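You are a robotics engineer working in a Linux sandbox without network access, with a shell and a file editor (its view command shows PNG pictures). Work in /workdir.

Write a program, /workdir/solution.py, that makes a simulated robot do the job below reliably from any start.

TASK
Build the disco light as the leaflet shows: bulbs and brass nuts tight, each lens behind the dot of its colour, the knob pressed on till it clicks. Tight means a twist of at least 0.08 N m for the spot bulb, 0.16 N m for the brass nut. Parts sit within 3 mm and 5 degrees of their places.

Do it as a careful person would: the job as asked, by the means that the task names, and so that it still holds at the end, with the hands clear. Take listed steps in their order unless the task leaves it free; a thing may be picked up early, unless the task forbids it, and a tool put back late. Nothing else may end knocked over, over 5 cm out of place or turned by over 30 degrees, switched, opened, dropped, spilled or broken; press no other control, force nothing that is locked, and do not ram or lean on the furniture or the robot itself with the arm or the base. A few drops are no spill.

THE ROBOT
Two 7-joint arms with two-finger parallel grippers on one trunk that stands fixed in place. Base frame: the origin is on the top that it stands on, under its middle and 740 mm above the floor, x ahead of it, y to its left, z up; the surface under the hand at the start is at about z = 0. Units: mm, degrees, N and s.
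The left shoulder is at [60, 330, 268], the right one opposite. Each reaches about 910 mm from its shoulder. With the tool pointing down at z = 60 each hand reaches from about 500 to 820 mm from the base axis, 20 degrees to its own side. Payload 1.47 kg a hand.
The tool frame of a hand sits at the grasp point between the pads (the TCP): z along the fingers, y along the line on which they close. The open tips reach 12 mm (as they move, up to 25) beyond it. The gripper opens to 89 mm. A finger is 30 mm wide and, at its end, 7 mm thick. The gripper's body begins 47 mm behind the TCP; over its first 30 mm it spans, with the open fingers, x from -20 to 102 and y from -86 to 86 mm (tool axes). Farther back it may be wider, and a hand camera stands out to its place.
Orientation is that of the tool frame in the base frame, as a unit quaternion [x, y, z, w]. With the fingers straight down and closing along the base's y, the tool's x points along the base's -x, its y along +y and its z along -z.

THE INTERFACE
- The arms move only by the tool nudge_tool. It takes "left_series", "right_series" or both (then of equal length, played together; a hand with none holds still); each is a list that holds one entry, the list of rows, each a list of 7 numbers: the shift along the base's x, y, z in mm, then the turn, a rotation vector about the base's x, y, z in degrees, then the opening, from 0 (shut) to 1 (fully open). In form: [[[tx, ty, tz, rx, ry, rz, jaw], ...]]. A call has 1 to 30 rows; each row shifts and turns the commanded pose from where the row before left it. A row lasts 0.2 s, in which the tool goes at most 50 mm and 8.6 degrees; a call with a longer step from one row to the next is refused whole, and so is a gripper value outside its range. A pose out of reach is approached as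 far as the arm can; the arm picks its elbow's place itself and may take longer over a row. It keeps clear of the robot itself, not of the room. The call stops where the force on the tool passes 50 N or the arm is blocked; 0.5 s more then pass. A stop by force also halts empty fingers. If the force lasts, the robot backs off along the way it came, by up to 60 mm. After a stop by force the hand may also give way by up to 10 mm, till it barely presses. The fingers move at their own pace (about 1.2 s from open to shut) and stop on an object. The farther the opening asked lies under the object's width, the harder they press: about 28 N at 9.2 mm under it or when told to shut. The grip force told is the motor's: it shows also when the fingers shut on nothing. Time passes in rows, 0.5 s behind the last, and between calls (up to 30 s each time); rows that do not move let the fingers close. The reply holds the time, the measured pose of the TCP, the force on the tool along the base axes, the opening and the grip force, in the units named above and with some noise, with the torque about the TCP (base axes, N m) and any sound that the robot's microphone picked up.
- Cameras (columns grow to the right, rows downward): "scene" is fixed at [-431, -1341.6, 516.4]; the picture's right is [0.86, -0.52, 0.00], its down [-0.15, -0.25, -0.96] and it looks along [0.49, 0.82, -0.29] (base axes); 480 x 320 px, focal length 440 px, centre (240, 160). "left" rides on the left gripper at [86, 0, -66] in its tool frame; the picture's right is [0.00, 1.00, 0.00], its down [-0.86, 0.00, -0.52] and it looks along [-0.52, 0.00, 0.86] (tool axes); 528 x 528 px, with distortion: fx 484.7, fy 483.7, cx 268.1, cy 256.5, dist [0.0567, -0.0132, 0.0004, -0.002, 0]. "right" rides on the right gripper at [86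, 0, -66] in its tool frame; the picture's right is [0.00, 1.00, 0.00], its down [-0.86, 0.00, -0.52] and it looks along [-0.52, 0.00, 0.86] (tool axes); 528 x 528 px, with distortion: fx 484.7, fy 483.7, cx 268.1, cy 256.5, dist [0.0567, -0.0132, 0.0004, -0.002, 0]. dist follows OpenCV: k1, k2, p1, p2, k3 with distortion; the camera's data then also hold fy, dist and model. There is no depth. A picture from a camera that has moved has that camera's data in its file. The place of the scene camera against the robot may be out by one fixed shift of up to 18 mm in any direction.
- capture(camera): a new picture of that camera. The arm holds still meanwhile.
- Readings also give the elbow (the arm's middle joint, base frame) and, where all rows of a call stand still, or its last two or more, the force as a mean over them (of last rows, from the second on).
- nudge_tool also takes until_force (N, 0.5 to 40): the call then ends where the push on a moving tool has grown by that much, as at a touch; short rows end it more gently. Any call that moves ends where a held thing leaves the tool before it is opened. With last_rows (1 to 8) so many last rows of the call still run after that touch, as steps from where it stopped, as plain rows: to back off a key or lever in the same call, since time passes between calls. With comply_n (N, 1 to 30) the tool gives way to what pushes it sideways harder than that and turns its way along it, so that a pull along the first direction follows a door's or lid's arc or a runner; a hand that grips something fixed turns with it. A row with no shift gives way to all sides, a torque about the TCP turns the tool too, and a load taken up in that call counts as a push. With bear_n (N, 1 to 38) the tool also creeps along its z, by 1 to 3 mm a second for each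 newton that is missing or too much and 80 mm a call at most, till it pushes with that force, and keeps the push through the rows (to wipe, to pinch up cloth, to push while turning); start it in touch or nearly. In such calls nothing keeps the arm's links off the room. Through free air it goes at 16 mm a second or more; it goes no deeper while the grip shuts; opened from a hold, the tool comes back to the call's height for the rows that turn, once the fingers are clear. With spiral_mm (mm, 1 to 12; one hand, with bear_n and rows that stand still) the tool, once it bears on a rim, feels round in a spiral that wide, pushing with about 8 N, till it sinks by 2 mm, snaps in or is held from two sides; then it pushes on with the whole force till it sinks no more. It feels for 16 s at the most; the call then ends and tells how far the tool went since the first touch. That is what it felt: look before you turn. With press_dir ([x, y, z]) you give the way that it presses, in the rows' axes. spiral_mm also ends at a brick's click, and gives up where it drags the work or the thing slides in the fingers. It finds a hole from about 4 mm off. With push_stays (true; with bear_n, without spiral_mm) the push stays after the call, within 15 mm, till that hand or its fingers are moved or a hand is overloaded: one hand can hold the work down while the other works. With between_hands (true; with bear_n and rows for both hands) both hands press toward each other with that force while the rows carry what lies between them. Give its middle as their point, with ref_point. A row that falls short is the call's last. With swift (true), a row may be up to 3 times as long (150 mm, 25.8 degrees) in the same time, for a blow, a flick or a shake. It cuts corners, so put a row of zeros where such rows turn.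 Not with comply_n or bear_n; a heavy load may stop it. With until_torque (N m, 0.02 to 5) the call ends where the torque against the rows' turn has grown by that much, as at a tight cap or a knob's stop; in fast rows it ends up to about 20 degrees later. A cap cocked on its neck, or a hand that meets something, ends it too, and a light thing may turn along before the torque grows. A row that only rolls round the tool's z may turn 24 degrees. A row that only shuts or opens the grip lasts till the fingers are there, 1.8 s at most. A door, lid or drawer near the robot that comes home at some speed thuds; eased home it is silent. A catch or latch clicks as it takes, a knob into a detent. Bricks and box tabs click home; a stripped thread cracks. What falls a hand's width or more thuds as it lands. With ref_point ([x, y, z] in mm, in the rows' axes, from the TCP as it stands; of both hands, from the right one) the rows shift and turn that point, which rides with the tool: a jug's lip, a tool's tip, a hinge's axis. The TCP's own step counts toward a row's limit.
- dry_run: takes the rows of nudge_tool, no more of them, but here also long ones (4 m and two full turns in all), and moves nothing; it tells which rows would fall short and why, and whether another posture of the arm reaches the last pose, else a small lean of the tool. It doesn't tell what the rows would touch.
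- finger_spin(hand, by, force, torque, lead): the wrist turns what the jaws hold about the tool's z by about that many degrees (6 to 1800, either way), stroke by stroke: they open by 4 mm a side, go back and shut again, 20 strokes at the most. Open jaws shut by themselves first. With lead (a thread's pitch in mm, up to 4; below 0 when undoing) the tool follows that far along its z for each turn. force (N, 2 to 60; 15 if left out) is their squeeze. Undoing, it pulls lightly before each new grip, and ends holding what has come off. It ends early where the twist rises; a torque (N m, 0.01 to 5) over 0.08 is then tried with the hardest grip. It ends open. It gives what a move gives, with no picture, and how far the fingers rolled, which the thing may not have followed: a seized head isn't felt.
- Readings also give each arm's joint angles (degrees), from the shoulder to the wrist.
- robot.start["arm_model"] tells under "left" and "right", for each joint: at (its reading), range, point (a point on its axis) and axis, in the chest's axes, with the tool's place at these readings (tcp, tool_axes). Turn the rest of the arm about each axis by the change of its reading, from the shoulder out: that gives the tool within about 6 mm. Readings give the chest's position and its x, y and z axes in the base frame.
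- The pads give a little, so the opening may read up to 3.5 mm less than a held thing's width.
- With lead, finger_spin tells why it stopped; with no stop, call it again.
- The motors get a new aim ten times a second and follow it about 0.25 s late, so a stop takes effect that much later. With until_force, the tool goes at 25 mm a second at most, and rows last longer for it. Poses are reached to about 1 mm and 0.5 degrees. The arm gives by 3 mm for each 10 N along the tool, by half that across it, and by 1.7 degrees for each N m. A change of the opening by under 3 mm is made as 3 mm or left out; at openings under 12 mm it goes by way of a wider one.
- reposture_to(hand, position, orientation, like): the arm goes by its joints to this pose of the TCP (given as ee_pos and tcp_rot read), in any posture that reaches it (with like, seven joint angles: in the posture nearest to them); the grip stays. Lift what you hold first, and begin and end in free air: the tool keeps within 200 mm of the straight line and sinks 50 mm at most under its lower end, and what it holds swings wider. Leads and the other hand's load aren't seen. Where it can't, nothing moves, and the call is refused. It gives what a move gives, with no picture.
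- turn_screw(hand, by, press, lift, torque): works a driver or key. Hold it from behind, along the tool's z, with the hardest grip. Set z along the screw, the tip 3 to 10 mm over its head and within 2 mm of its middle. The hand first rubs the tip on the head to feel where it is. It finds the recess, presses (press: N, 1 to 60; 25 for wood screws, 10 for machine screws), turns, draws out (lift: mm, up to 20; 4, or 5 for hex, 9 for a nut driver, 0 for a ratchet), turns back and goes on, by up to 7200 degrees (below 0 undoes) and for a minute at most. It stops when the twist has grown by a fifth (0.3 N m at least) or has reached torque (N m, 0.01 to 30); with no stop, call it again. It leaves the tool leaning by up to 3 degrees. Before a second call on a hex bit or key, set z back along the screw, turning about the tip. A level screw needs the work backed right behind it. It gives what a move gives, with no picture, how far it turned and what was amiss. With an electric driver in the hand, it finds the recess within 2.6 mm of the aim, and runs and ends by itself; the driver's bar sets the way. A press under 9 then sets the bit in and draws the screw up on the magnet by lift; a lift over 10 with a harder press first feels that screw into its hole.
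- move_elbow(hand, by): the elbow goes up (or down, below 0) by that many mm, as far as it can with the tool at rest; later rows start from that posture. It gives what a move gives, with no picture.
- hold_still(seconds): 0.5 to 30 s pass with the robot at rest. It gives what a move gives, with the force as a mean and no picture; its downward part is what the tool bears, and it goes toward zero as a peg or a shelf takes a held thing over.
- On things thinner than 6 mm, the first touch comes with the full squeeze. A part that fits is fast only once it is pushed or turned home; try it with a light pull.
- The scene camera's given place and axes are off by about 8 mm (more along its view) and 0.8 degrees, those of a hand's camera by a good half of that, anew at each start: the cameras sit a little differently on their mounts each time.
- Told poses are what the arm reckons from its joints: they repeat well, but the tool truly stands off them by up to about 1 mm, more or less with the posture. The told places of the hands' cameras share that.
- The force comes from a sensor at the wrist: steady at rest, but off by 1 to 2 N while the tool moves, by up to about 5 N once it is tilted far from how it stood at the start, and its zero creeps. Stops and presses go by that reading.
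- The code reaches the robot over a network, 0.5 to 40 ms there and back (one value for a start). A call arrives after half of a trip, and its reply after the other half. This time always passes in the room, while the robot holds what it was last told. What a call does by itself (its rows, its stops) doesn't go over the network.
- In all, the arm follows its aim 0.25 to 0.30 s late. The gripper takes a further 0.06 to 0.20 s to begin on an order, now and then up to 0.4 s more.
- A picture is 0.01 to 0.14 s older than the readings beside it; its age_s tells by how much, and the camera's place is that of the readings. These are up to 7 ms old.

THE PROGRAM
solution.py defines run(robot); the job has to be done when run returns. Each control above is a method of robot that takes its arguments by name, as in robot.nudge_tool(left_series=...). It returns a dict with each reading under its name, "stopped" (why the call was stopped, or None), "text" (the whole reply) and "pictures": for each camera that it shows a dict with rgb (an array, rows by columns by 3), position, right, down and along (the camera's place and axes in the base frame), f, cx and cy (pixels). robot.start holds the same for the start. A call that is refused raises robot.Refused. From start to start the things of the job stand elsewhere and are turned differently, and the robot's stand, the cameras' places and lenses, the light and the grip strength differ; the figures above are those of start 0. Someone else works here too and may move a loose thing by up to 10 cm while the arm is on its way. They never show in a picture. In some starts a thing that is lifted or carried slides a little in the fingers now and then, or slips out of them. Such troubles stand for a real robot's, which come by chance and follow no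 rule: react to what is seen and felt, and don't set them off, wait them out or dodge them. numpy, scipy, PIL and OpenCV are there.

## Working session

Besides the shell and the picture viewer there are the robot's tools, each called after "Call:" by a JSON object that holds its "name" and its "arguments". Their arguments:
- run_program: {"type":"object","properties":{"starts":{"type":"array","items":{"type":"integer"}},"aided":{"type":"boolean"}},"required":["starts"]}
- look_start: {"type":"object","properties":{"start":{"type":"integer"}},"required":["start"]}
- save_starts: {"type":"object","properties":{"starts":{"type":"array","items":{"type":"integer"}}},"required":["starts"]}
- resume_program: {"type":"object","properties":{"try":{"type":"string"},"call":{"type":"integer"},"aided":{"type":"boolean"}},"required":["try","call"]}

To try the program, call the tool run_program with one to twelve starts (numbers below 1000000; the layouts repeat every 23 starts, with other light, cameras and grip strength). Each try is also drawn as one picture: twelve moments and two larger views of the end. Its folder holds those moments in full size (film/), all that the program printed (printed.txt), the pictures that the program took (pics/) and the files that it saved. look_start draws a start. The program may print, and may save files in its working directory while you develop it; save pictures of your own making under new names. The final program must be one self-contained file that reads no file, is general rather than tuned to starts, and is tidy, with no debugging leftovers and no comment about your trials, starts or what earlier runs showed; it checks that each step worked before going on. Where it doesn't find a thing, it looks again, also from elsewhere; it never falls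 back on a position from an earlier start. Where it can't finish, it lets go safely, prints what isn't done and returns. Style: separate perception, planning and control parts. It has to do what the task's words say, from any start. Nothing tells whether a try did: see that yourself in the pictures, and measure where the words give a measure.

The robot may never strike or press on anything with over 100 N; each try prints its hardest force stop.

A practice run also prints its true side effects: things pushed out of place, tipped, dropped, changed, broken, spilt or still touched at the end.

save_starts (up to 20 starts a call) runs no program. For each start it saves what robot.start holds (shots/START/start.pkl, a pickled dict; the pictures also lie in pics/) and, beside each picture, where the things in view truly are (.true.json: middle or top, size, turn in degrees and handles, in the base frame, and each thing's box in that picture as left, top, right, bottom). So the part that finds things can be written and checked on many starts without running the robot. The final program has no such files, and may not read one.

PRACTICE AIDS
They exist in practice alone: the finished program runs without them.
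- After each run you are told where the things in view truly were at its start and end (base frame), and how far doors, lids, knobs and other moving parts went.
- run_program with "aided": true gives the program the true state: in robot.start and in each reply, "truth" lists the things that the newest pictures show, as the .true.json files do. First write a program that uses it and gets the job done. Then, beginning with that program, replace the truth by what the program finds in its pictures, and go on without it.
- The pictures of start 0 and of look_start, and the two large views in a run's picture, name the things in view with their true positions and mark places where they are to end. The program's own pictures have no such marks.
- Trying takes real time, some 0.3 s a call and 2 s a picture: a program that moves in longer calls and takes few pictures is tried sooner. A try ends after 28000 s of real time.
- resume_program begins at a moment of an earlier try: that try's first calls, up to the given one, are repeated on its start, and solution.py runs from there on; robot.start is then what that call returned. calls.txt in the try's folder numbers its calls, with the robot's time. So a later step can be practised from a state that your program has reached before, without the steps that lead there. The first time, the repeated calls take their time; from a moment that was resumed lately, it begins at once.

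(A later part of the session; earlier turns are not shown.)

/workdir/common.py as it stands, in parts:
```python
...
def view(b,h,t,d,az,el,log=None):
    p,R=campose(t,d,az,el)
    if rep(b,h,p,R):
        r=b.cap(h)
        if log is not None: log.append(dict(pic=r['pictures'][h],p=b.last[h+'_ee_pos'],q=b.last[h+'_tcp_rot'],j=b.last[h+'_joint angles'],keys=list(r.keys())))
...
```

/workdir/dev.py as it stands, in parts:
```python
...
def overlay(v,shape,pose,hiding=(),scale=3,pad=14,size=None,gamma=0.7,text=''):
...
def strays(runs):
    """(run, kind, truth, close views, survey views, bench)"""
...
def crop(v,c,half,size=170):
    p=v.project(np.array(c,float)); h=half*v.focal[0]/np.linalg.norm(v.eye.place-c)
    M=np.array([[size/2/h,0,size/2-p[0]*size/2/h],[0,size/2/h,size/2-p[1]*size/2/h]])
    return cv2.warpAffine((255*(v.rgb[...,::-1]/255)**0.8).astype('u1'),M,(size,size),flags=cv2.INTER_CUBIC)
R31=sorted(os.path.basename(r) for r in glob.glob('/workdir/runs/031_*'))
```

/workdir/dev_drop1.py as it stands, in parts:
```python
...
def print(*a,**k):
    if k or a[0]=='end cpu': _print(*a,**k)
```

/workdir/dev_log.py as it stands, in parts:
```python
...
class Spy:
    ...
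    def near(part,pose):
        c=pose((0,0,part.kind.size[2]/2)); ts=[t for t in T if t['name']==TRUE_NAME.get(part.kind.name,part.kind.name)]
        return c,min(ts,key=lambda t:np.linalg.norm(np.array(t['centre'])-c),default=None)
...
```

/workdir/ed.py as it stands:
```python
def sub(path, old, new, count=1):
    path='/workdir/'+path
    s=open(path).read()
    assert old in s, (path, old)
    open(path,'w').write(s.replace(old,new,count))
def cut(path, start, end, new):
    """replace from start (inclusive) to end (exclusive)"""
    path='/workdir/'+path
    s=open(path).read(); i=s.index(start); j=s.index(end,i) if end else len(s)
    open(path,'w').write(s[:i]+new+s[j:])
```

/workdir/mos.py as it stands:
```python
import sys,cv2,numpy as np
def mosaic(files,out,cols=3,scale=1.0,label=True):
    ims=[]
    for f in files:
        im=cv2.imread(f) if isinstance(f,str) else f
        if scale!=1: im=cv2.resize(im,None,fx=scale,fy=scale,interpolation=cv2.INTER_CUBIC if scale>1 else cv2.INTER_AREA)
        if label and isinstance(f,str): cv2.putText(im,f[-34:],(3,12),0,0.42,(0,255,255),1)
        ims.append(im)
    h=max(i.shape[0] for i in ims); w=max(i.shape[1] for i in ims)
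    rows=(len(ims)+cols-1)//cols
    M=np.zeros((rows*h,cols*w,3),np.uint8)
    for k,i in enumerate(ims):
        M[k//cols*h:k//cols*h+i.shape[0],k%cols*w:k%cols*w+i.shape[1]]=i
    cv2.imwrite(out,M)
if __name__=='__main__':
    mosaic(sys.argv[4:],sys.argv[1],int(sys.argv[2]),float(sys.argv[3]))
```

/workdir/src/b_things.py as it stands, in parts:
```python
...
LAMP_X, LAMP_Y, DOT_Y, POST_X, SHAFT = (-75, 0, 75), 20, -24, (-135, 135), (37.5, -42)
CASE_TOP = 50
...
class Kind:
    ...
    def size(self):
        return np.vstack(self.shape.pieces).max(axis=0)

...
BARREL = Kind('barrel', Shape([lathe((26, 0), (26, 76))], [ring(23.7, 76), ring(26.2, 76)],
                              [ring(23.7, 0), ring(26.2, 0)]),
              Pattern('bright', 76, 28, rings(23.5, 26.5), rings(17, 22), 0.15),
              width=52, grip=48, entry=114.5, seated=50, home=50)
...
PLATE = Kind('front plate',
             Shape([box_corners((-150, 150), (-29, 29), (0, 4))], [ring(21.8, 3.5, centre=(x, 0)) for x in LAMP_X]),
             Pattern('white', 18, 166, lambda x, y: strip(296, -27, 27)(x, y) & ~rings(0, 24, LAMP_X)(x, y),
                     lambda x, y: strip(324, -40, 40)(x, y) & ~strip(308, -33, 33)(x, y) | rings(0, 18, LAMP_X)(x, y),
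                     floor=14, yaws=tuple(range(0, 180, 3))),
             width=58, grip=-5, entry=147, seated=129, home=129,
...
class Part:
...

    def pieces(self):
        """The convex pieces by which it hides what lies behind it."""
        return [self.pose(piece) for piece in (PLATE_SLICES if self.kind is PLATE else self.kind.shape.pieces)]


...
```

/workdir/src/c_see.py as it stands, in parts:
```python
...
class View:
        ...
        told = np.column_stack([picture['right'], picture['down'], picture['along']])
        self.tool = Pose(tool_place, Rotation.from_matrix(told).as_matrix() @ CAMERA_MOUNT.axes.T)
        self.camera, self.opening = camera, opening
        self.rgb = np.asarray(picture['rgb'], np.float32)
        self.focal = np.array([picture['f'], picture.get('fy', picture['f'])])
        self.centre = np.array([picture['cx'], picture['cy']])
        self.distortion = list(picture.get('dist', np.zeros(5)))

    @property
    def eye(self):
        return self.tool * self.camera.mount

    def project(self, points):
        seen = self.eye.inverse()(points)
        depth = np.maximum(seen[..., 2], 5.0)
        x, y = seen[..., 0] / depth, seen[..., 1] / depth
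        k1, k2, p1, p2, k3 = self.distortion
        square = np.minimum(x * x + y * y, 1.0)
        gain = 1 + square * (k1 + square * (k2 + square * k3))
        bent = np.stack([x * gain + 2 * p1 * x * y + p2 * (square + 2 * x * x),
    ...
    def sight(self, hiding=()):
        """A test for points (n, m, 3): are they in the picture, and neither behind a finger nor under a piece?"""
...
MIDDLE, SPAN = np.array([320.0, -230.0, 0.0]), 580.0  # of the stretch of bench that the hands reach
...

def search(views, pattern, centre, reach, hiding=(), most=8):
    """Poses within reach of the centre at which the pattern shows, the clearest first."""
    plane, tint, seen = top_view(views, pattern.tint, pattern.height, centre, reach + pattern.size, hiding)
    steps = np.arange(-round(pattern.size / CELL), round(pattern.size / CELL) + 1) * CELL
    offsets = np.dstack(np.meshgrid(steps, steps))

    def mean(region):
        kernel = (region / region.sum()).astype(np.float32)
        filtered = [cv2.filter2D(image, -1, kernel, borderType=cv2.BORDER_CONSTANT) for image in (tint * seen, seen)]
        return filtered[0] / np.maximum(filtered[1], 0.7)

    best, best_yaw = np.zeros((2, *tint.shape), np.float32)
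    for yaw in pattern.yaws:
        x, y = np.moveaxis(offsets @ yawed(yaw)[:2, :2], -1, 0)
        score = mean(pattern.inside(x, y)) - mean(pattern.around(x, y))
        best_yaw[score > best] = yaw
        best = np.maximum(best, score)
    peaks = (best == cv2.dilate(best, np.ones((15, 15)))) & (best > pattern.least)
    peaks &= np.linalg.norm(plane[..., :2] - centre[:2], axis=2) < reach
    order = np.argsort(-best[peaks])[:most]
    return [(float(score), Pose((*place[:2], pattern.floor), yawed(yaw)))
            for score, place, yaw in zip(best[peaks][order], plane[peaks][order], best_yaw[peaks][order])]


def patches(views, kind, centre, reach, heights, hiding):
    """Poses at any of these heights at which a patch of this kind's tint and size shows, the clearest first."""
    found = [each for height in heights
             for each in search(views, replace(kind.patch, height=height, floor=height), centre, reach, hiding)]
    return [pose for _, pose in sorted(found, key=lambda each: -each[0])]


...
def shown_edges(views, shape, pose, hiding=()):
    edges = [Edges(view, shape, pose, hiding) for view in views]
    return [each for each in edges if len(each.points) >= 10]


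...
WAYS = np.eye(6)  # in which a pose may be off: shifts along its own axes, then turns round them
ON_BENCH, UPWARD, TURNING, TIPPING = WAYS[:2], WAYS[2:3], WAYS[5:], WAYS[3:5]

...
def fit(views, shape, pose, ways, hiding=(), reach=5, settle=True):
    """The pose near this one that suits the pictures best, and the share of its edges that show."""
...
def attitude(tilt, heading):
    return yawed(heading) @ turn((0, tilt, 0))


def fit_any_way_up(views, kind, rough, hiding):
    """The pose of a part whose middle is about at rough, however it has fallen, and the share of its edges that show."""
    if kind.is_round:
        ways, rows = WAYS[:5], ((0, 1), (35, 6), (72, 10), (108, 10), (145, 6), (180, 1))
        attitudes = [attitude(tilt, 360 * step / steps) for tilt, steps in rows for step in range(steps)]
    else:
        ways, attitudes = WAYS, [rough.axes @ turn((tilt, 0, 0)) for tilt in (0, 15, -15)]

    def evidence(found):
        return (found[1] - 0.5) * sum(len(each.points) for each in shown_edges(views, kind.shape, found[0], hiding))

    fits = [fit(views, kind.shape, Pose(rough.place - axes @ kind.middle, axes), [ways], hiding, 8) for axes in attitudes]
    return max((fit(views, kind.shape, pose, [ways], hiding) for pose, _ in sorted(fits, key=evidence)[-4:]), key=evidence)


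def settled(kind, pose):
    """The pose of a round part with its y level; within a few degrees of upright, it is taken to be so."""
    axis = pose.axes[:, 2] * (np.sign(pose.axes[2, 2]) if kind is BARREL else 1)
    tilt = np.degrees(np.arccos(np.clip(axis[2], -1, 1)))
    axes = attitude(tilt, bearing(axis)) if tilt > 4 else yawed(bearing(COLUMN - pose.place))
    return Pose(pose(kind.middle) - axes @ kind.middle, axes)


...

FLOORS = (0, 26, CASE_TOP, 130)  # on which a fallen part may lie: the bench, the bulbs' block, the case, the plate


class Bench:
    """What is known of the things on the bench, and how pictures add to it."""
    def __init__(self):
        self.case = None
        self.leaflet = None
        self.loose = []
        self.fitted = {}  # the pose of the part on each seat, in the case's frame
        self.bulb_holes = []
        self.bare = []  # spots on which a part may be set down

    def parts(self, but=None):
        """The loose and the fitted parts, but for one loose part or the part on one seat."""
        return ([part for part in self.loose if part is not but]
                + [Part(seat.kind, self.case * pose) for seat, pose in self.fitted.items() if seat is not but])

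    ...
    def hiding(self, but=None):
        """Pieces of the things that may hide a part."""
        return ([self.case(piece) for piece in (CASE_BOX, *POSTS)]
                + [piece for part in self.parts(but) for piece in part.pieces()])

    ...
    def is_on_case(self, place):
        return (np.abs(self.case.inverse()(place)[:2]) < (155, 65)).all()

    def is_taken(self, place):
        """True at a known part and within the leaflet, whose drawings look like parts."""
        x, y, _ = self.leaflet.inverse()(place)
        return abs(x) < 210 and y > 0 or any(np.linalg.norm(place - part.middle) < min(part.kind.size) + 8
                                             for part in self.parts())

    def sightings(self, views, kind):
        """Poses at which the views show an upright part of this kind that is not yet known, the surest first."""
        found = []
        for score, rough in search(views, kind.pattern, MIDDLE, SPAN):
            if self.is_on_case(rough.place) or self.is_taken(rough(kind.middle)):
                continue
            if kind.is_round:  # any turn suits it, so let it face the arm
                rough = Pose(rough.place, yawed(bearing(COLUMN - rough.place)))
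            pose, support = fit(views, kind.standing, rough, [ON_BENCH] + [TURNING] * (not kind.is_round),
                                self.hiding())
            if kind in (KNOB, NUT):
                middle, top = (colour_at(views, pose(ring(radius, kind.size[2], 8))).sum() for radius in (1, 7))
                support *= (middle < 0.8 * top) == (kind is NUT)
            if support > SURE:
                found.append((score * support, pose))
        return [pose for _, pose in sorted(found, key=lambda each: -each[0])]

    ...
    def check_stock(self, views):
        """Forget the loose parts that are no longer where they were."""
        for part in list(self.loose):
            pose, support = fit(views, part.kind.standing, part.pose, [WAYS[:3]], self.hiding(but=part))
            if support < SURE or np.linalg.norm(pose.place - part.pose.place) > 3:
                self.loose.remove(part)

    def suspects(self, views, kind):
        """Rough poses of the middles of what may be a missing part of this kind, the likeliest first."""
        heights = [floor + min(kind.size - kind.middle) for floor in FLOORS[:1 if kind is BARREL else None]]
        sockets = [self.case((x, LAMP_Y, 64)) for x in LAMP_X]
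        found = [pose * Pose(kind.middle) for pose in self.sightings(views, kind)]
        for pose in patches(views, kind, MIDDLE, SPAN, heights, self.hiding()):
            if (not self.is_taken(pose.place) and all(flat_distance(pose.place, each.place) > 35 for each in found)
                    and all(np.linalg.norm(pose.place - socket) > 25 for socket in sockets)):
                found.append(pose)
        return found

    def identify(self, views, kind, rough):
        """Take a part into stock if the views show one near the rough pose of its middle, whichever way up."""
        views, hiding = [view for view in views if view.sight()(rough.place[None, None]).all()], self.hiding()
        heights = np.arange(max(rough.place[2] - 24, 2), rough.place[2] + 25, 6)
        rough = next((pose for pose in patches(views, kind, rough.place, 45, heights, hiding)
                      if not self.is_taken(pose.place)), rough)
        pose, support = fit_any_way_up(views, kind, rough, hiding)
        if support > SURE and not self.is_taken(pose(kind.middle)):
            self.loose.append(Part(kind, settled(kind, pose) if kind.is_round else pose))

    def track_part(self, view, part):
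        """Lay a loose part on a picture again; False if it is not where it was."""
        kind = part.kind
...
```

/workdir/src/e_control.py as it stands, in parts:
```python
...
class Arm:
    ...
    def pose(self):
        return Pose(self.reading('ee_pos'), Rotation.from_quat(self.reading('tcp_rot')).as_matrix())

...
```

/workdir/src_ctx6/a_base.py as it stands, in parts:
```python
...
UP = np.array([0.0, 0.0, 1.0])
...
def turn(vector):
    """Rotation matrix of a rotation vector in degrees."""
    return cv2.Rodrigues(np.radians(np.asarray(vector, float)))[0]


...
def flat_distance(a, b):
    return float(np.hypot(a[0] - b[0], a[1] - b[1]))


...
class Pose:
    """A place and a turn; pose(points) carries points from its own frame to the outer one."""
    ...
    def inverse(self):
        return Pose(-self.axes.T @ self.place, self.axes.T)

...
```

```bash
cd /workdir && cat > t15.py <<'E'
exec(open('dev.py').read())
runs=[R31[int(a)] for a in sys.argv[1:]]
for r,kind,t,close,survey,b in strays(runs):
    c=np.array(t['centre'],float)
    # forget parts that are not there
    t0=time.process_time()
    b.check_stock(survey)
    t1=time.process_time()
    s=b.suspects(survey,kind)
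    t2=time.process_time()
    d=[round(flat_distance(p.place,c)) for p in s]
    hit=next((i for i,x in enumerate(d) if x<45),None)
    msg=''
    if hit is not None:
        n=len(b.loose); b.identify(close[:1]+survey,kind,s[hit])
        if len(b.loose)>n:
            p=b.loose[-1]; msg=f'off {p.pose(UP*kind.size[2]/2)-c} tilt {p.pose.tilt:.0f}'
        else: msg='NOT identified'
    print(r[4:],kind.name,c,'tilt',t['tilt'],'suspects',len(s),'hit',hit,d[hit] if hit is not None else d[:4],msg,f'cpu {t1-t0:.0f} {t2-t1:.0f} {time.process_time()-t2:.0f}',flush=True)
E
export OMP_NUM_THREADS=1; (python3 t15.py 0 1 2 3 > v/t15a.txt 2>&1 &) ; timeout 570 python3 t15.py 4 5 6 7 > v/t15b.txt 2>&1; cat v/t15a.txt v/t15b.txt
```

```text
start46 bulb [186.  16.  15.] tilt 74 suspects 8 hit 1 13 off [ 0.31  0.42 -0.34] tilt 73 cpu 3 4 7
start46 bulb [ 236. -132.   65.] tilt 74 suspects 10 hit 7 10 off [0.95 2.27 0.56] tilt 75 cpu 3 4 8
start46 barrel [ 333. -668.   26.] tilt 90 suspects 5 hit 0 2 NOT identified cpu 2 3 8
start46 barrel [ 337. -596.   26.] tilt 90 suspects 6 hit 4 1 off [ 0.7  -0.03  0.19] tilt 90 cpu 2 3 10
start46 front plate [331.   9.   9.] tilt 15 suspects 9 hit 0 2 off [-0.01  0.41 -0.05] tilt 15 cpu 0 24 7
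start46 nut [ 243. -473.   12.] tilt 90 suspects 11 hit 0 41 off [-21.3  -34.84  -3.8 ] tilt 0 cpu 0 3 4
start48 bulb [118. -80.  38.] tilt 7 suspects 9 hit 0 2 off [ 2.69  4.18 -0.24] tilt 16 cpu 3 4 5
start48 bulb [234.  -7.  15.] tilt 74 suspects 10 hit 2 7 off [-0.1   0.09  0.07] tilt 74 cpu 3 4 10
start48 barrel [ 447. -242.   26.] tilt 90 suspects 5 hit 1 3 off [ 0.09 -0.42  0.54] tilt 90 cpu 2 3 9
start48 blue lens [ 361. -442.   14.] tilt 180 suspects 3 hit 0 5 off [-0.22 -0.28 -0.25] tilt 176 cpu 1 3 13
start48 front plate [331.  94.  10.] tilt 16 suspects 8 hit 0 1 off [ 0.08 -0.3   0.24] tilt 16 cpu 0 25 7
start48 nut [ 256. -612.    8.] tilt 0 suspects 10 hit 0 1 off [-0.67  0.15  0.22] tilt 0 cpu 0 3 5
start50 knob [ 210. -436.   10.] tilt 180 suspects 12 hit 0 0 off [ 0.39 -0.52  0.67] tilt 180 cpu 4 3 9
start50 bulb [ 336. -146.   15.] tilt 74 suspects 10 hit 2 8 off [1.04 0.18 0.04] tilt 73 cpu 3 3 10
start50 barrel [ 404. -523.   26.] tilt 90 suspects 6 hit 1 4 NOT identified cpu 2 2 8
start50 blue lens [ 299. -423.   21.] tilt 141 suspects 2 hit 0 7 NOT identified cpu 2 3 8
start50 nut [ 159. -552.    8.] tilt 180 suspects 12 hit 0 2 off [ 0.4  -0.07 -0.52] tilt 178 cpu 1 3 8
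start50 nut [ 355. -355.   12.] tilt 90 suspects 13 hit 2 1 off [-0.44  0.25  0.09] tilt 88 cpu 0 4 11
start55 knob [ 188. -502.   11.] tilt 92 suspects 12 hit 0 1 off [ 2.32  0.5  -0.23] tilt 78 cpu 3 4 8
start55 bulb [197.  49.  27.] tilt 109 suspects 8 hit 0 18 NOT identified cpu 3 4 7
start55 barrel [ 366. -730.   38.] tilt 0 suspects 6 hit 0 0 NOT identified cpu 3 3 5
start55 green lens [ 384. -622.   14.] tilt 180 suspects 3 hit 1 4 off [ 0.03 -0.73 -1.26] tilt 177 cpu 2 4 8
start55 red lens [ 170. -632.   14.] tilt 180 suspects 2 hit 0 8 off [-0.62  0.14 -1.23] tilt 177 cpu 2 3 8
start55 nut [ 385. -396.    8.] tilt 180 suspects 10 hit 1 0 off [-1.17  0.24 -0.1 ] tilt 175 cpu 0 3 4
start58 knob [ 273. -285.   10.] tilt 0 suspects 10 hit 0 0 off [-0.39  0.13 -0.76] tilt 0 cpu 3 3 10
start58 bulb [160.  15.  15.] tilt 74 suspects 11 hit 3 16 off [-0.32 -0.81 -0.05] tilt 73 cpu 3 3 7
start58 bulb [408. -32.  32.] tilt 152 suspects 13 hit 4 11 off [  8.21 -16.27 -35.18] tilt 27 cpu 3 4 7
start58 barrel [509. -76.  26.] tilt 90 suspects 5 hit None [560, 311, 468, 542]  cpu 2 2 0
start58 green lens [ 298. -342.   14.] tilt 0 suspects 4 hit 0 1 off [-0.68  0.75  0.84] tilt 0 cpu 1 3 7
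start58 red lens [404. -20.  14.] tilt 180 suspects 4 hit 0 4 off [-0.31 -0.01 -0.18] tilt 176 cpu 1 3 8
start58 front plate [303.  17.  10.] tilt 16 suspects 8 hit 0 1 off [-0.53  0.54  0.21] tilt 17 cpu 0 24 7
start58 nut [ 445. -346.   12.] tilt 90 suspects 12 hit 1 1 off [-0.29 -0.53  4.79] tilt 74 cpu 0 3 4
start61 knob [ 229. -551.   11.] tilt 92 suspects 13 hit 0 3 off [-1.28  2.   -1.95] tilt 94 cpu 4 3 10
start61 front plate [ 411. -187.    2.] tilt 180 suspects 6 hit 0 3 off [-2.21 -0.14 -0.72] tilt 1 cpu 0 23 5
start61 nut [ 179. -572.    8.] tilt 0 suspects 10 hit 0 2 off [-0.78  1.74 -0.39] tilt 0 cpu 0 3 4
start64 bulb [ 203. -134.   32.] tilt 0 suspects 9 hit 2 4 off [ 0.43 -0.33  0.29] tilt 0 cpu 3 3 7
start64 bulb [309.  -3.  37.] tilt 160 suspects 8 hit 4 25 NOT identified cpu 2 3 5
start64 bulb [185. -54.  15.] tilt 73 suspects 8 hit 2 11 off [ 0.64 -0.12  0.02] tilt 73 cpu 2 3 9
start64 red lens [ 370. -587.   14.] tilt 180 suspects 4 hit 0 4 off [-0.05 -0.46 -1.  ] tilt 177 cpu 1 3 8
start64 nut [ 269. -599.    8.] tilt 180 suspects 14 hit 0 3 off [ 0.26  0.05 -0.39] tilt 178 cpu 0 3 4
```

```bash
cd /workdir && cat > t16.py <<'E'
exec(open('dev.py').read())
ims=[]
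for r,kind,t,close,survey,b in strays([R31[int(a)] for a in sys.argv[2:]]):
    if kind.name not in sys.argv[1].split(','): continue
    c=np.array(t['centre'],float)
    b.check_stock(survey)
    s=b.suspects(survey,kind)[:8]
    for p in s+[None]*(8-len(s)):
        if p is None: ims.append(np.zeros((130,130,3),'u1')); continue
        v=min(survey,key=lambda v:np.linalg.norm(v.project(p.place)-264))
        im=crop(v,p.place,60,130); cv2.putText(im,f'{p.place[0]:.0f},{p.place[1]:.0f},{p.place[2]:.0f}',(2,12),0,0.4,(0,255,255) if flat_distance(p.place,c)>45 else (0,255,0),1); ims.append(im)
mosaic(ims,'v/a.png',8,1)
E
export OMP_NUM_THREADS=1; python3 t16.py bulb,barrel,nut 0 5
```

```text
(no output)
```

View /workdir/v/a.png

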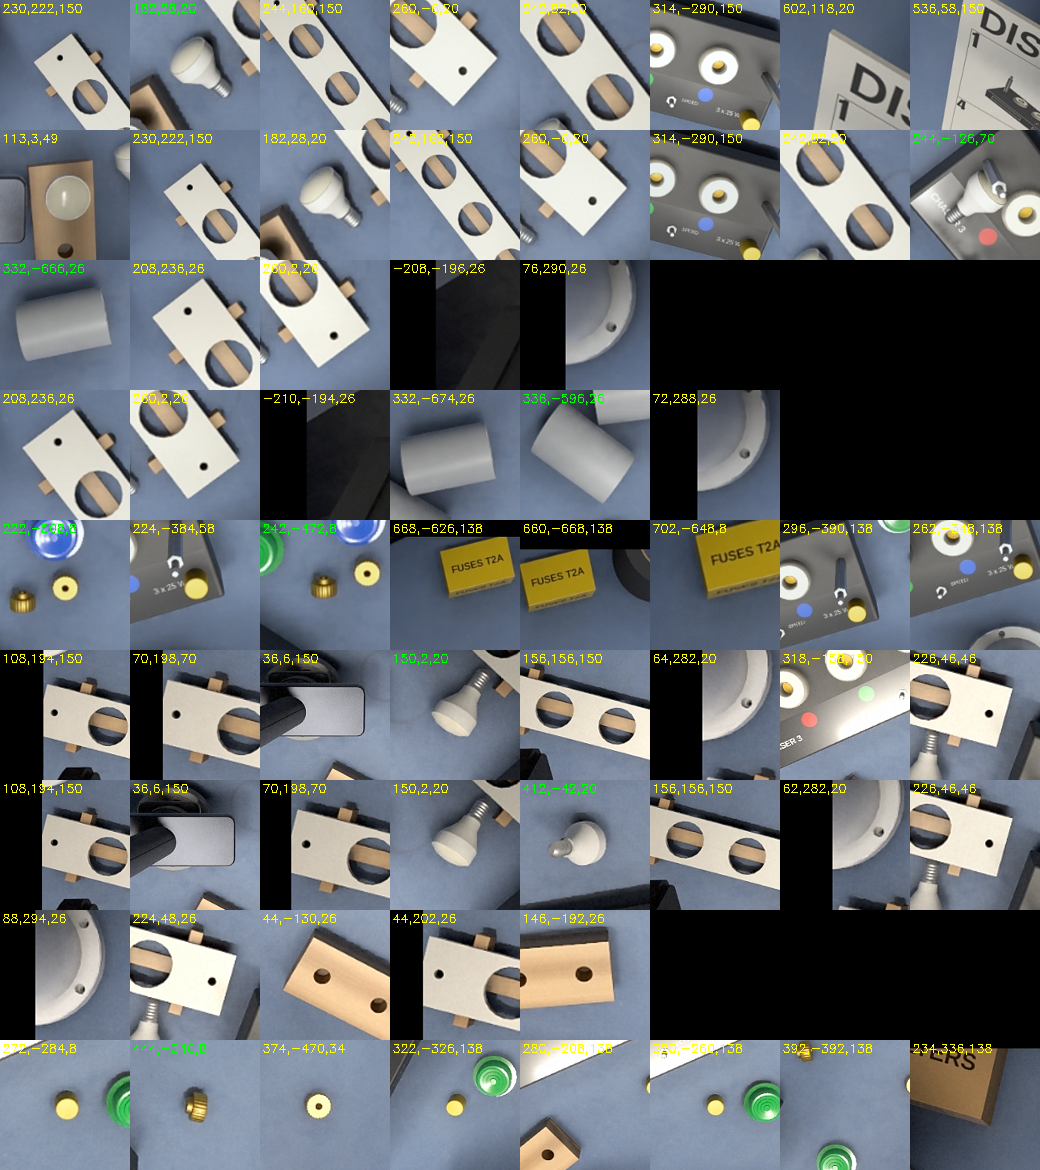

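```bash
cd /workdir && cat > e1.py <<'E'
from ed import *
f='src/c_see.py'
sub(f,'''FLOORS = (0, 26, CASE_TOP, 130)  # on which a fallen part may lie: the bench, the bulbs' block, the case, the plate


''','''
''')
sub(f,'''        self.bare = []  # spots on which a part may be set down
''','''        self.bare = []  # spots on which a part may be set down
        self.inspected = []  # places that have been looked at closely for a missing part, in vain
''')
cut(f,'    def is_taken(self','    def sightings','''    def is_taken(self, place):
        """True at a known part and within the leaflet, whose drawings look like parts."""
        x, y, _ = self.leaflet.inverse()(place)
        return abs(x) < 210 and y > 0 or any(part.covers(place) for part in self.parts())

    def floors(self):
        """The tops on which a fallen part may lie: a point of each, and a test for what is over it."""
        floors = [(MIDDLE, lambda place: not self.is_on_case(place)), (self.case(CASE_TOP * UP), self.is_on_case)]
        if any(seat.kind is PLATE for seat in self.fitted):
            floors.append((self.case((PLATE.home + PLATE.size[2]) * UP), self.is_on_case))
        return floors + [(hole + 20 * UP, lambda place, hole=hole: flat_distance(place, hole) < 35)
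                         for hole in self.bulb_holes]

''')
cut(f,'    def suspects(self','    def identify','''    def suspects(self, views, kind):
        """Rough poses of the middles of what may be a missing part of this kind, the likeliest first."""
        sockets = [self.case((x, LAMP_Y, 64)) for x in LAMP_X]
        found = [pose * Pose(kind.middle) for pose in self.sightings(views, kind)]
        levels = [(point + min(kind.size - kind.middle) * UP, is_over) for point, is_over in self.floors()]
        for pose in patches(views, kind, levels, SPAN, self.hiding()):
            if (not self.is_taken(pose.place) and all(flat_distance(pose.place, each.place) > 35 for each in found)
                    and all(np.linalg.norm(pose.place - socket) > 25 for socket in sockets)):
                found.append(pose)
        return sorted(found, key=lambda pose: sum(flat_distance(pose.place, each) < 20 for each in self.inspected))

''')
E
python3 - <<'E'
print(open('/workdir/src/c_see.py').read().count('patches('))
E
```

```text
3
```

```bash
cd /workdir && cat > e1.py <<'E'
from ed import *
f='src/c_see.py'
sub(f,'''        self.bare = []  # spots on which a part may be set down
''','''        self.bare = []  # spots on which a part may be set down
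        self.inspected = []  # places at which a close look has shown no part
''')
cut(f,'    def is_taken(self','    def sightings','''    def is_taken(self, place):
        """True at a known part and within the leaflet, whose drawings look like parts."""
        x, y, _ = self.leaflet.inverse()(place)
        return abs(x) < 210 and y > 0 or any(part.covers(place) for part in self.parts())

    def floor_at(self, place):
        """The highest of the FLOORS that there is at this place."""
        if self.is_on_case(place):
            return FLOORS[2 + any(seat.kind is BARREL for seat in self.fitted)]
        return FLOORS[any(flat_distance(place, hole) < 35 for hole in self.bulb_holes)]

''')
cut(f,'    def suspects(self','    def identify','''    def suspects(self, views, kind):
        """Rough poses of the middles of what may be a missing part of this kind, the likeliest first."""
        lowest = min(kind.size - kind.middle)
        sockets = [self.case((x, LAMP_Y, 64)) for x in LAMP_X]
        found = [pose * Pose(kind.middle) for pose in self.sightings(views, kind)]
        for pose in patches(views, kind, MIDDLE, SPAN, np.add(FLOORS, lowest), self.hiding()):
            if (not self.is_taken(pose.place) and pose.place[2] <= self.floor_at(pose.place) + lowest
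                    and all(flat_distance(pose.place, each.place) > 30 for each in found)
                    and all(np.linalg.norm(pose.place - socket) > 25 for socket in sockets)):
                found.append(pose)
        return sorted(found, key=lambda pose: sum(flat_distance(pose.place, each) < 20 for each in self.inspected))

''')
sub(f,'''            self.loose.append(Part(kind, settled(kind, pose) if kind.is_round else pose))
''','''            self.loose.append(Part(kind, settled(kind, pose) if kind.is_round else pose))
        else:
            self.inspected.append(rough.place)
''')
sub(f,'def search(views, pattern, centre, reach, hiding=(), most=8):','def search(views, pattern, centre, reach, hiding=(), most=12):')
sub(f,'ON_BENCH, UPWARD, TURNING, TIPPING = WAYS[:2], WAYS[2:3], WAYS[5:], WAYS[3:5]','ON_BENCH, UPWARD, TURNING = WAYS[:2], WAYS[2:3], WAYS[5:]')
sub('src/b_things.py','''    def pieces(self):
        """The convex pieces by''','''    def covers(self, place):
        return (np.abs(self.pose.inverse()(place) - self.kind.middle) < self.kind.size - self.kind.middle + 9).all()

    def pieces(self):
        """The convex pieces by''')
sub('src/b_things.py','''    @property
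    def middle(self):
        return self.pose(self.kind.middle)
''','''    @property
    def middle(self):
        return self.pose(self.kind.middle)
''')
E
python3 e1.py && grep -n "most=" src/*.py; export OMP_NUM_THREADS=1; (python3 t15.py 0 1 2 3 > v/t15a.txt 2>&1 &) ; timeout 570 python3 t15.py 4 5 6 7 > v/t15b.txt 2>&1; cat v/t15a.txt v/t15b.txt | cut -c1-130
```

```text
src/c_see.py:134:def search(views, pattern, centre, reach, hiding=(), most=12):
src/c_see.py:388:            peaks = search(views, CASE_PATTERN, self.case.place, 160, most=2)
src/c_see.py:391:            peaks = search(views, SOCKETS_PATTERN, MIDDLE, SPAN, most=2)
start46 bulb [186.  16.  15.] tilt 74 suspects 3 hit 0 13 off [ 0.31  0.42 -0.34] tilt 73 cpu 3 5 7
start46 bulb [ 236. -132.   65.] tilt 74 suspects 5 hit 2 10 off [0.95 2.27 0.56] tilt 75 cpu 2 5 8
start46 barrel [ 333. -668.   26.] tilt 90 suspects 6 hit 0 2 NOT identified cpu 2 5 8
start46 barrel [ 337. -596.   26.] tilt 90 suspects 7 hit 2 1 off [ 0.7  -0.03  0.19] tilt 90 cpu 2 5 9
start46 front plate [331.   9.   9.] tilt 15 suspects 11 hit 0 2 off [-0.01  0.41 -0.05] tilt 15 cpu 0 22 7
start46 nut [ 243. -473.   12.] tilt 90 suspects 5 hit 0 41 off [-21.3  -34.84  -3.8 ] tilt 0 cpu 0 3 4
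start48 bulb [118. -80.  38.] tilt 7 suspects 5 hit 0 2 off [ 2.69  4.18 -0.24] tilt 16 cpu 3 4 4
start48 bulb [234.  -7.  15.] tilt 74 suspects 6 hit 1 7 off [-0.1   0.09  0.07] tilt 74 cpu 2 4 8
start48 barrel [ 447. -242.   26.] tilt 90 suspects 7 hit 0 3 off [ 0.09 -0.42  0.54] tilt 90 cpu 1 4 8
start48 blue lens [ 361. -442.   14.] tilt 180 suspects 2 hit 0 5 off [-0.22 -0.28 -0.25] tilt 176 cpu 1 3 13
start48 front plate [331.  94.  10.] tilt 16 suspects 9 hit 0 1 off [ 0.08 -0.3   0.24] tilt 16 cpu 0 24 6
start48 nut [ 256. -612.    8.] tilt 0 suspects 4 hit 0 1 off [-0.67  0.15  0.22] tilt 0 cpu 0 2 4
start50 knob [ 210. -436.   10.] tilt 180 suspects 3 hit 0 0 off [ 0.39 -0.52  0.67] tilt 180 cpu 3 3 9
start50 bulb [ 336. -146.   15.] tilt 74 suspects 2 hit 0 8 off [1.04 0.18 0.04] tilt 73 cpu 3 4 9
start50 barrel [ 404. -523.   26.] tilt 90 suspects 8 hit 1 4 NOT identified cpu 2 3 8
start50 blue lens [ 299. -423.   21.] tilt 141 suspects 2 hit 0 7 NOT identified cpu 2 3 8
start50 nut [ 159. -552.    8.] tilt 180 suspects 8 hit 0 2 off [ 0.4  -0.07 -0.52] tilt 178 cpu 1 3 7
start50 nut [ 355. -355.   12.] tilt 90 suspects 8 hit 2 1 off [-0.44  0.25  0.09] tilt 88 cpu 0 4 10
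start55 knob [ 188. -502.   11.] tilt 92 suspects 2 hit 0 1 off [ 2.32  0.5  -0.23] tilt 78 cpu 3 3 8
start55 bulb [197.  49.  27.] tilt 109 suspects 1 hit 0 18 NOT identified cpu 3 4 6
start55 barrel [ 366. -730.   38.] tilt 0 suspects 5 hit 0 0 NOT identified cpu 2 5 5
start55 green lens [ 384. -622.   14.] tilt 180 suspects 1 hit 0 4 off [ 0.03 -0.73 -1.26] tilt 177 cpu 2 3 8
start55 red lens [ 170. -632.   14.] tilt 180 suspects 1 hit 0 8 off [-0.62  0.14 -1.23] tilt 177 cpu 2 3 7
start55 nut [ 385. -396.    8.] tilt 180 suspects 5 hit 1 0 off [-1.17  0.24 -0.1 ] tilt 175 cpu 0 3 4
start58 knob [ 273. -285.   10.] tilt 0 suspects 2 hit 0 0 off [-0.39  0.13 -0.76] tilt 0 cpu 3 2 9
start58 bulb [160.  15.  15.] tilt 74 suspects 2 hit 0 16 off [-0.32 -0.81 -0.05] tilt 73 cpu 3 4 6
start58 bulb [408. -32.  32.] tilt 152 suspects 3 hit 1 11 off [  8.21 -16.27 -35.18] tilt 27 cpu 2 3 5
start58 barrel [509. -76.  26.] tilt 90 suspects 9 hit 4 1 NOT identified cpu 2 3 5
start58 green lens [ 298. -342.   14.] tilt 0 suspects 1 hit 0 1 off [-0.68  0.75  0.84] tilt 0 cpu 1 3 6
start58 red lens [404. -20.  14.] tilt 180 suspects 1 hit 0 4 off [-0.31 -0.01 -0.18] tilt 176 cpu 1 3 8
start58 front plate [303.  17.  10.] tilt 16 suspects 8 hit 0 1 off [-0.53  0.54  0.21] tilt 17 cpu 0 22 7
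start58 nut [ 445. -346.   12.] tilt 90 suspects 4 hit 1 1 off [-0.29 -0.53  4.79] tilt 74 cpu 0 3 3
start61 knob [ 229. -551.   11.] tilt 92 suspects 3 hit 0 3 off [-1.28  2.   -1.95] tilt 94 cpu 3 2 9
start61 front plate [ 411. -187.    2.] tilt 180 suspects 6 hit 0 3 off [-2.21 -0.14 -0.72] tilt 1 cpu 0 24 5
start61 nut [ 179. -572.    8.] tilt 0 suspects 6 hit 0 2 off [-0.78  1.74 -0.39] tilt 0 cpu 0 2 3
start64 bulb [ 203. -134.   32.] tilt 0 suspects 4 hit 1 14 off [ 0.43 -0.33  0.29] tilt 0 cpu 3 4 7
start64 bulb [309.  -3.  37.] tilt 160 suspects 3 hit None [123, 379, 176]  cpu 3 4 0
start64 bulb [185. -54.  15.] tilt 73 suspects 3 hit 0 11 off [ 0.64 -0.12  0.02] tilt 73 cpu 2 4 10
start64 red lens [ 370. -587.   14.] tilt 180 suspects 2 hit 0 4 off [-0.05 -0.46 -1.  ] tilt 177 cpu 1 3 8
start64 nut [ 269. -599.    8.] tilt 180 suspects 7 hit 0 3 off [ 0.26  0.05 -0.39] tilt 178 cpu 0 2 4
```

```bash
cd /workdir && cat > t17.py <<'E'
exec(open('dev.py').read())
ims=[]
for r,kind,t,close,survey,b in strays([R31[int(a)] for a in sys.argv[2:]]):
    if kind.name not in sys.argv[1].split(','): continue
    c=np.array(t['centre'],float)
    b.check_stock(survey)
    s=[p for p in b.suspects(survey,kind) if flat_distance(p.place,c)<45][0]
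    views=close[:1]+survey
    views, hiding = [view for view in views if view.sight()(s.place[None, None]).all()], b.hiding()
    heights = np.arange(max(s.place[2] - 24, 2), s.place[2] + 25, 6)
    P=patches(views, kind, s.place, 45, heights, hiding)
    print(r,t['tilt'],c,s.place,len(views),[p.place for p in P[:3]])
    for rough in [s]+P[:1]:
        pose,sup=fit_any_way_up(views,kind,rough,hiding); print('  ',pose(kind.middle),round(pose.tilt),round(sup,2),b.is_taken(pose(kind.middle)))
        ims+=[overlay(v,kind.shape,pose,hiding,size=200) for v in (views*4)[:5]]
mosaic(ims,'v/a.png',5,1)
E
export OMP_NUM_THREADS=1; python3 t17.py barrel 2 4 5
```

```text
031_start50 90 [ 404. -523.   26.] [ 402. -526.   26.] 5 [array([ 402., -524.,   20.]), array([ 400., -526.,   26.]), array([ 402., -530.,   38.])]
   [ 397.17 -531.38   32.34] 75 0.33 False
   [ 398.85 -529.25   29.98] 73 0.29 False
031_start55 0 [ 366. -730.   38.] [ 366.4  -730.18   38.  ] 3 [array([ 364.4 , -738.18,   62.  ]), array([ 366.4 , -730.18,   56.  ]), array([ 364.4 , -740.18,   50.  ])]
   [ 366.09 -730.11   37.97] 0 0.95 False
   [ 366.51 -733.18   64.88] 176 0.4 False
031_start58 90 [509. -76.  26.] [508. -76.  26.] 3 [array([510., -80.,  32.]), array([510., -80.,  38.]), array([510., -82.,  26.])]
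   [509.83 -76.45  28.02] 105 0.57 False
   [509.89 -76.62  27.52] 105 0.55 False
```

View /workdir/v/a.png

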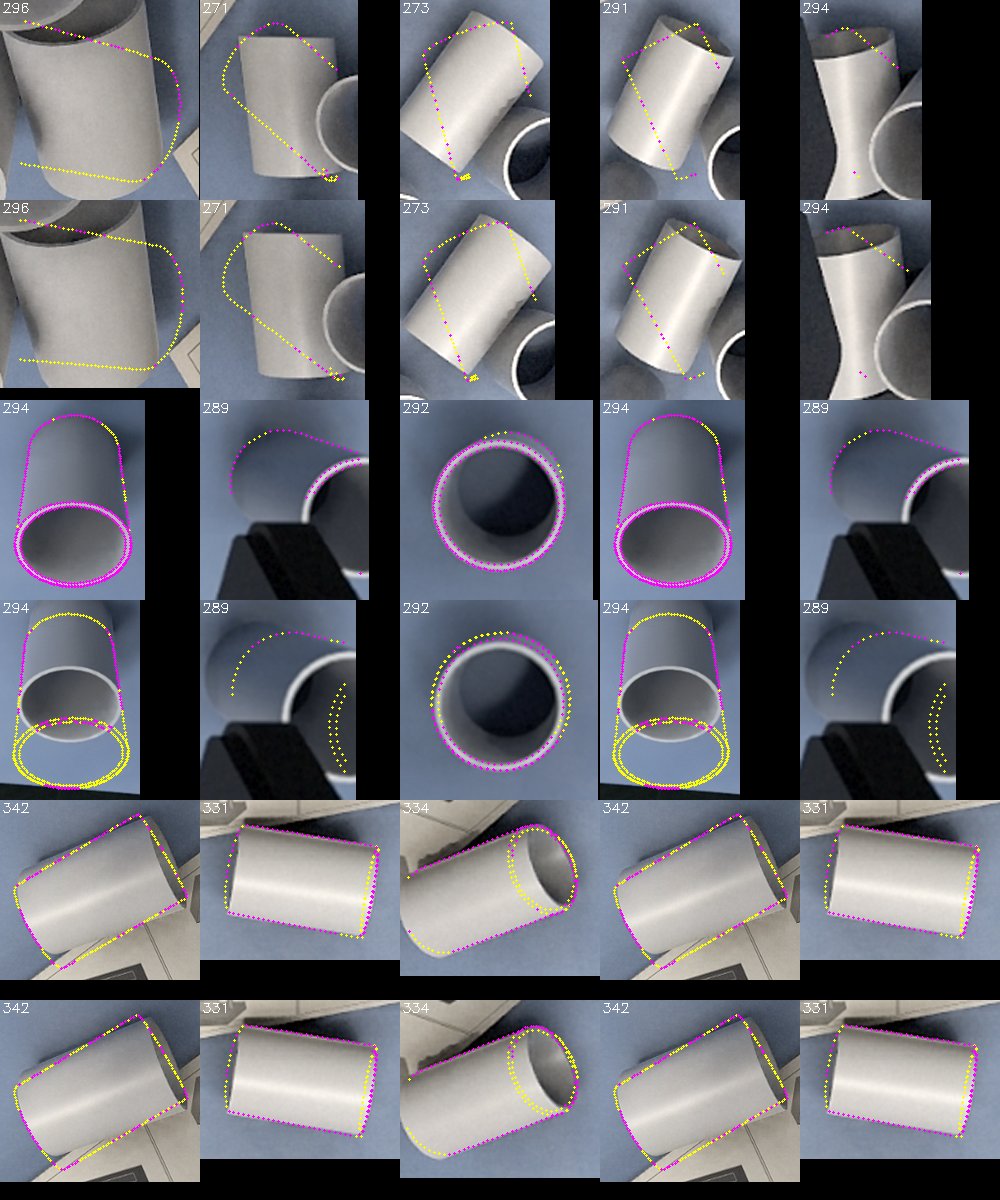

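```bash
cd /workdir && cat > e1.py <<'E'
from ed import *
f='src/c_see.py'
cut(f,'def fit_any_way_up','def settled','''def fit_any_way_up(views, kind, roughs, hiding):
    """Like fit, for a part that may have fallen and whose middle is about at one of the rough poses."""
    ways = WAYS[:5] if kind.is_round else WAYS
    rows = ((0, 1), (35, 6), (72, 12), (90, 18), (110, 12), (145, 6), (180, 1))
    any_way = [attitude(tilt, 360 * step / steps) for tilt, steps in rows for step in range(steps)]

    def evidence(found):
        return (found[1] - 0.5) * sum(len(each.points) for each in shown_edges(views, kind.shape, found[0], hiding))

    poses = [Pose(rough.place - axes @ kind.middle, axes) for rough in roughs
             for axes in (any_way if kind.is_round else [rough.axes @ turn((tilt, 0, 0)) for tilt in (0, 15, -15)])]
    for reach, kept in ((8, 8), (5, 3), (0, 1)):
        fits = sorted((fit(views, kind.shape, pose, [ways], hiding, reach) for pose in poses), key=evidence)
        poses = [pose for pose, _ in fits[-kept:]]
    return fits[-1]


''')
sub(f,'''        rough = next((pose for pose in patches(views, kind, rough.place, 45, heights, hiding)
                      if not self.is_taken(pose.place)), rough)
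        pose, support = fit_any_way_up(views, kind, rough, hiding)
''','''        near = [pose for pose in patches(views, kind, rough.place, 45, heights, hiding) if not self.is_taken(pose.place)]
        pose, support = fit_any_way_up(views, kind, [rough, *near[:1]], hiding)
''')
E
python3 e1.py; export OMP_NUM_THREADS=1; (python3 t15.py 0 2 > v/t15a.txt 2>&1 &) ; timeout 570 python3 t15.py 4 5  > v/t15b.txt 2>&1; cat v/t15a.txt v/t15b.txt | cut -c1-130
```

```text
start46 bulb [186.  16.  15.] tilt 74 suspects 3 hit 0 13 off [ 0.4   0.35 -0.35] tilt 74 cpu 3 5 20
start46 bulb [ 236. -132.   65.] tilt 74 suspects 5 hit 2 10 off [0.96 0.48 0.14] tilt 73 cpu 2 4 23
start46 barrel [ 333. -668.   26.] tilt 90 suspects 6 hit 0 2 off [0.57 0.72 0.2 ] tilt 90 cpu 2 5 26
start46 barrel [ 337. -596.   26.] tilt 90 suspects 7 hit 2 1 off [ 0.7  -0.03  0.18] tilt 90 cpu 2 6 30
start46 front plate [331.   9.   9.] tilt 15 suspects 11 hit 0 2 off [-0.01  0.41 -0.05] tilt 15 cpu 0 25 7
start46 nut [ 243. -473.   12.] tilt 90 suspects 5 hit 0 41 off [-21.3  -34.84  -3.8 ] tilt 0 cpu 0 3 11
start50 knob [ 210. -436.   10.] tilt 180 suspects 3 hit 0 0 off [ 0.38 -0.53  0.66] tilt 180 cpu 3 3 28
start50 bulb [ 336. -146.   15.] tilt 74 suspects 2 hit 0 8 off [1.04 0.17 0.02] tilt 74 cpu 3 3 27
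start50 barrel [ 404. -523.   26.] tilt 90 suspects 8 hit 1 4 off [ 0.36 -0.03  0.79] tilt 90 cpu 2 4 23
start50 blue lens [ 299. -423.   21.] tilt 141 suspects 2 hit 0 7 off [ 0.21  0.73 -0.77] tilt 144 cpu 1 3 26
start50 nut [ 159. -552.    8.] tilt 180 suspects 8 hit 0 2 off [ 0.4  -0.07 -0.52] tilt 178 cpu 1 5 24
start55 knob [ 188. -502.   11.] tilt 92 suspects 2 hit 0 1 off [ 1.28 -0.02 -0.67] tilt 85 cpu 3 4 24
start55 bulb [197.  49.  27.] tilt 109 suspects 1 hit 0 18 off [ 0.45  0.11 -0.65] tilt 110 cpu 3 3 20
start55 barrel [ 366. -730.   38.] tilt 0 suspects 5 hit 0 0 off [ 0.09 -0.11 -0.03] tilt 0 cpu 2 5 16
start55 green lens [ 384. -622.   14.] tilt 180 suspects 1 hit 0 4 off [ 0.03 -0.73 -1.26] tilt 177 cpu 2 4 26
start55 red lens [ 170. -632.   14.] tilt 180 suspects 1 hit 0 8 off [-0.62  0.14 -1.23] tilt 177 cpu 2 4 25
start55 nut [ 385. -396.    8.] tilt 180 suspects 5 hit 1 0 off [-1.17  0.24 -0.09] tilt 175 cpu 0 3 12
start58 knob [ 273. -285.   10.] tilt 0 suspects 2 hit 0 0 off [-0.38  0.13 -0.77] tilt 0 cpu 3 3 29
start58 bulb [160.  15.  15.] tilt 74 suspects 2 hit 0 16 off [-0.27 -0.25 -0.31] tilt 76 cpu 3 4 19
start58 bulb [408. -32.  32.] tilt 152 suspects 3 hit 1 11 off [  8.21 -16.27 -35.18] tilt 27 cpu 2 4 19
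start58 barrel [509. -76.  26.] tilt 90 suspects 9 hit 4 1 off [ 0.07  0.66 -0.61] tilt 90 cpu 2 3 16
start58 green lens [ 298. -342.   14.] tilt 0 suspects 1 hit 0 1 off [-0.68  0.75  0.84] tilt 0 cpu 1 3 19
start58 red lens [404. -20.  14.] tilt 180 suspects 1 hit 0 4 off [-0.33  0.01 -0.18] tilt 176 cpu 1 4 26
start58 front plate [303.  17.  10.] tilt 16 suspects 8 hit 0 1 off [-0.53  0.54  0.21] tilt 17 cpu 0 25 8
start58 nut [ 445. -346.   12.] tilt 90 suspects 4 hit 1 1 off [-0.8   0.09  0.2 ] tilt 89 cpu 0 4 12
```

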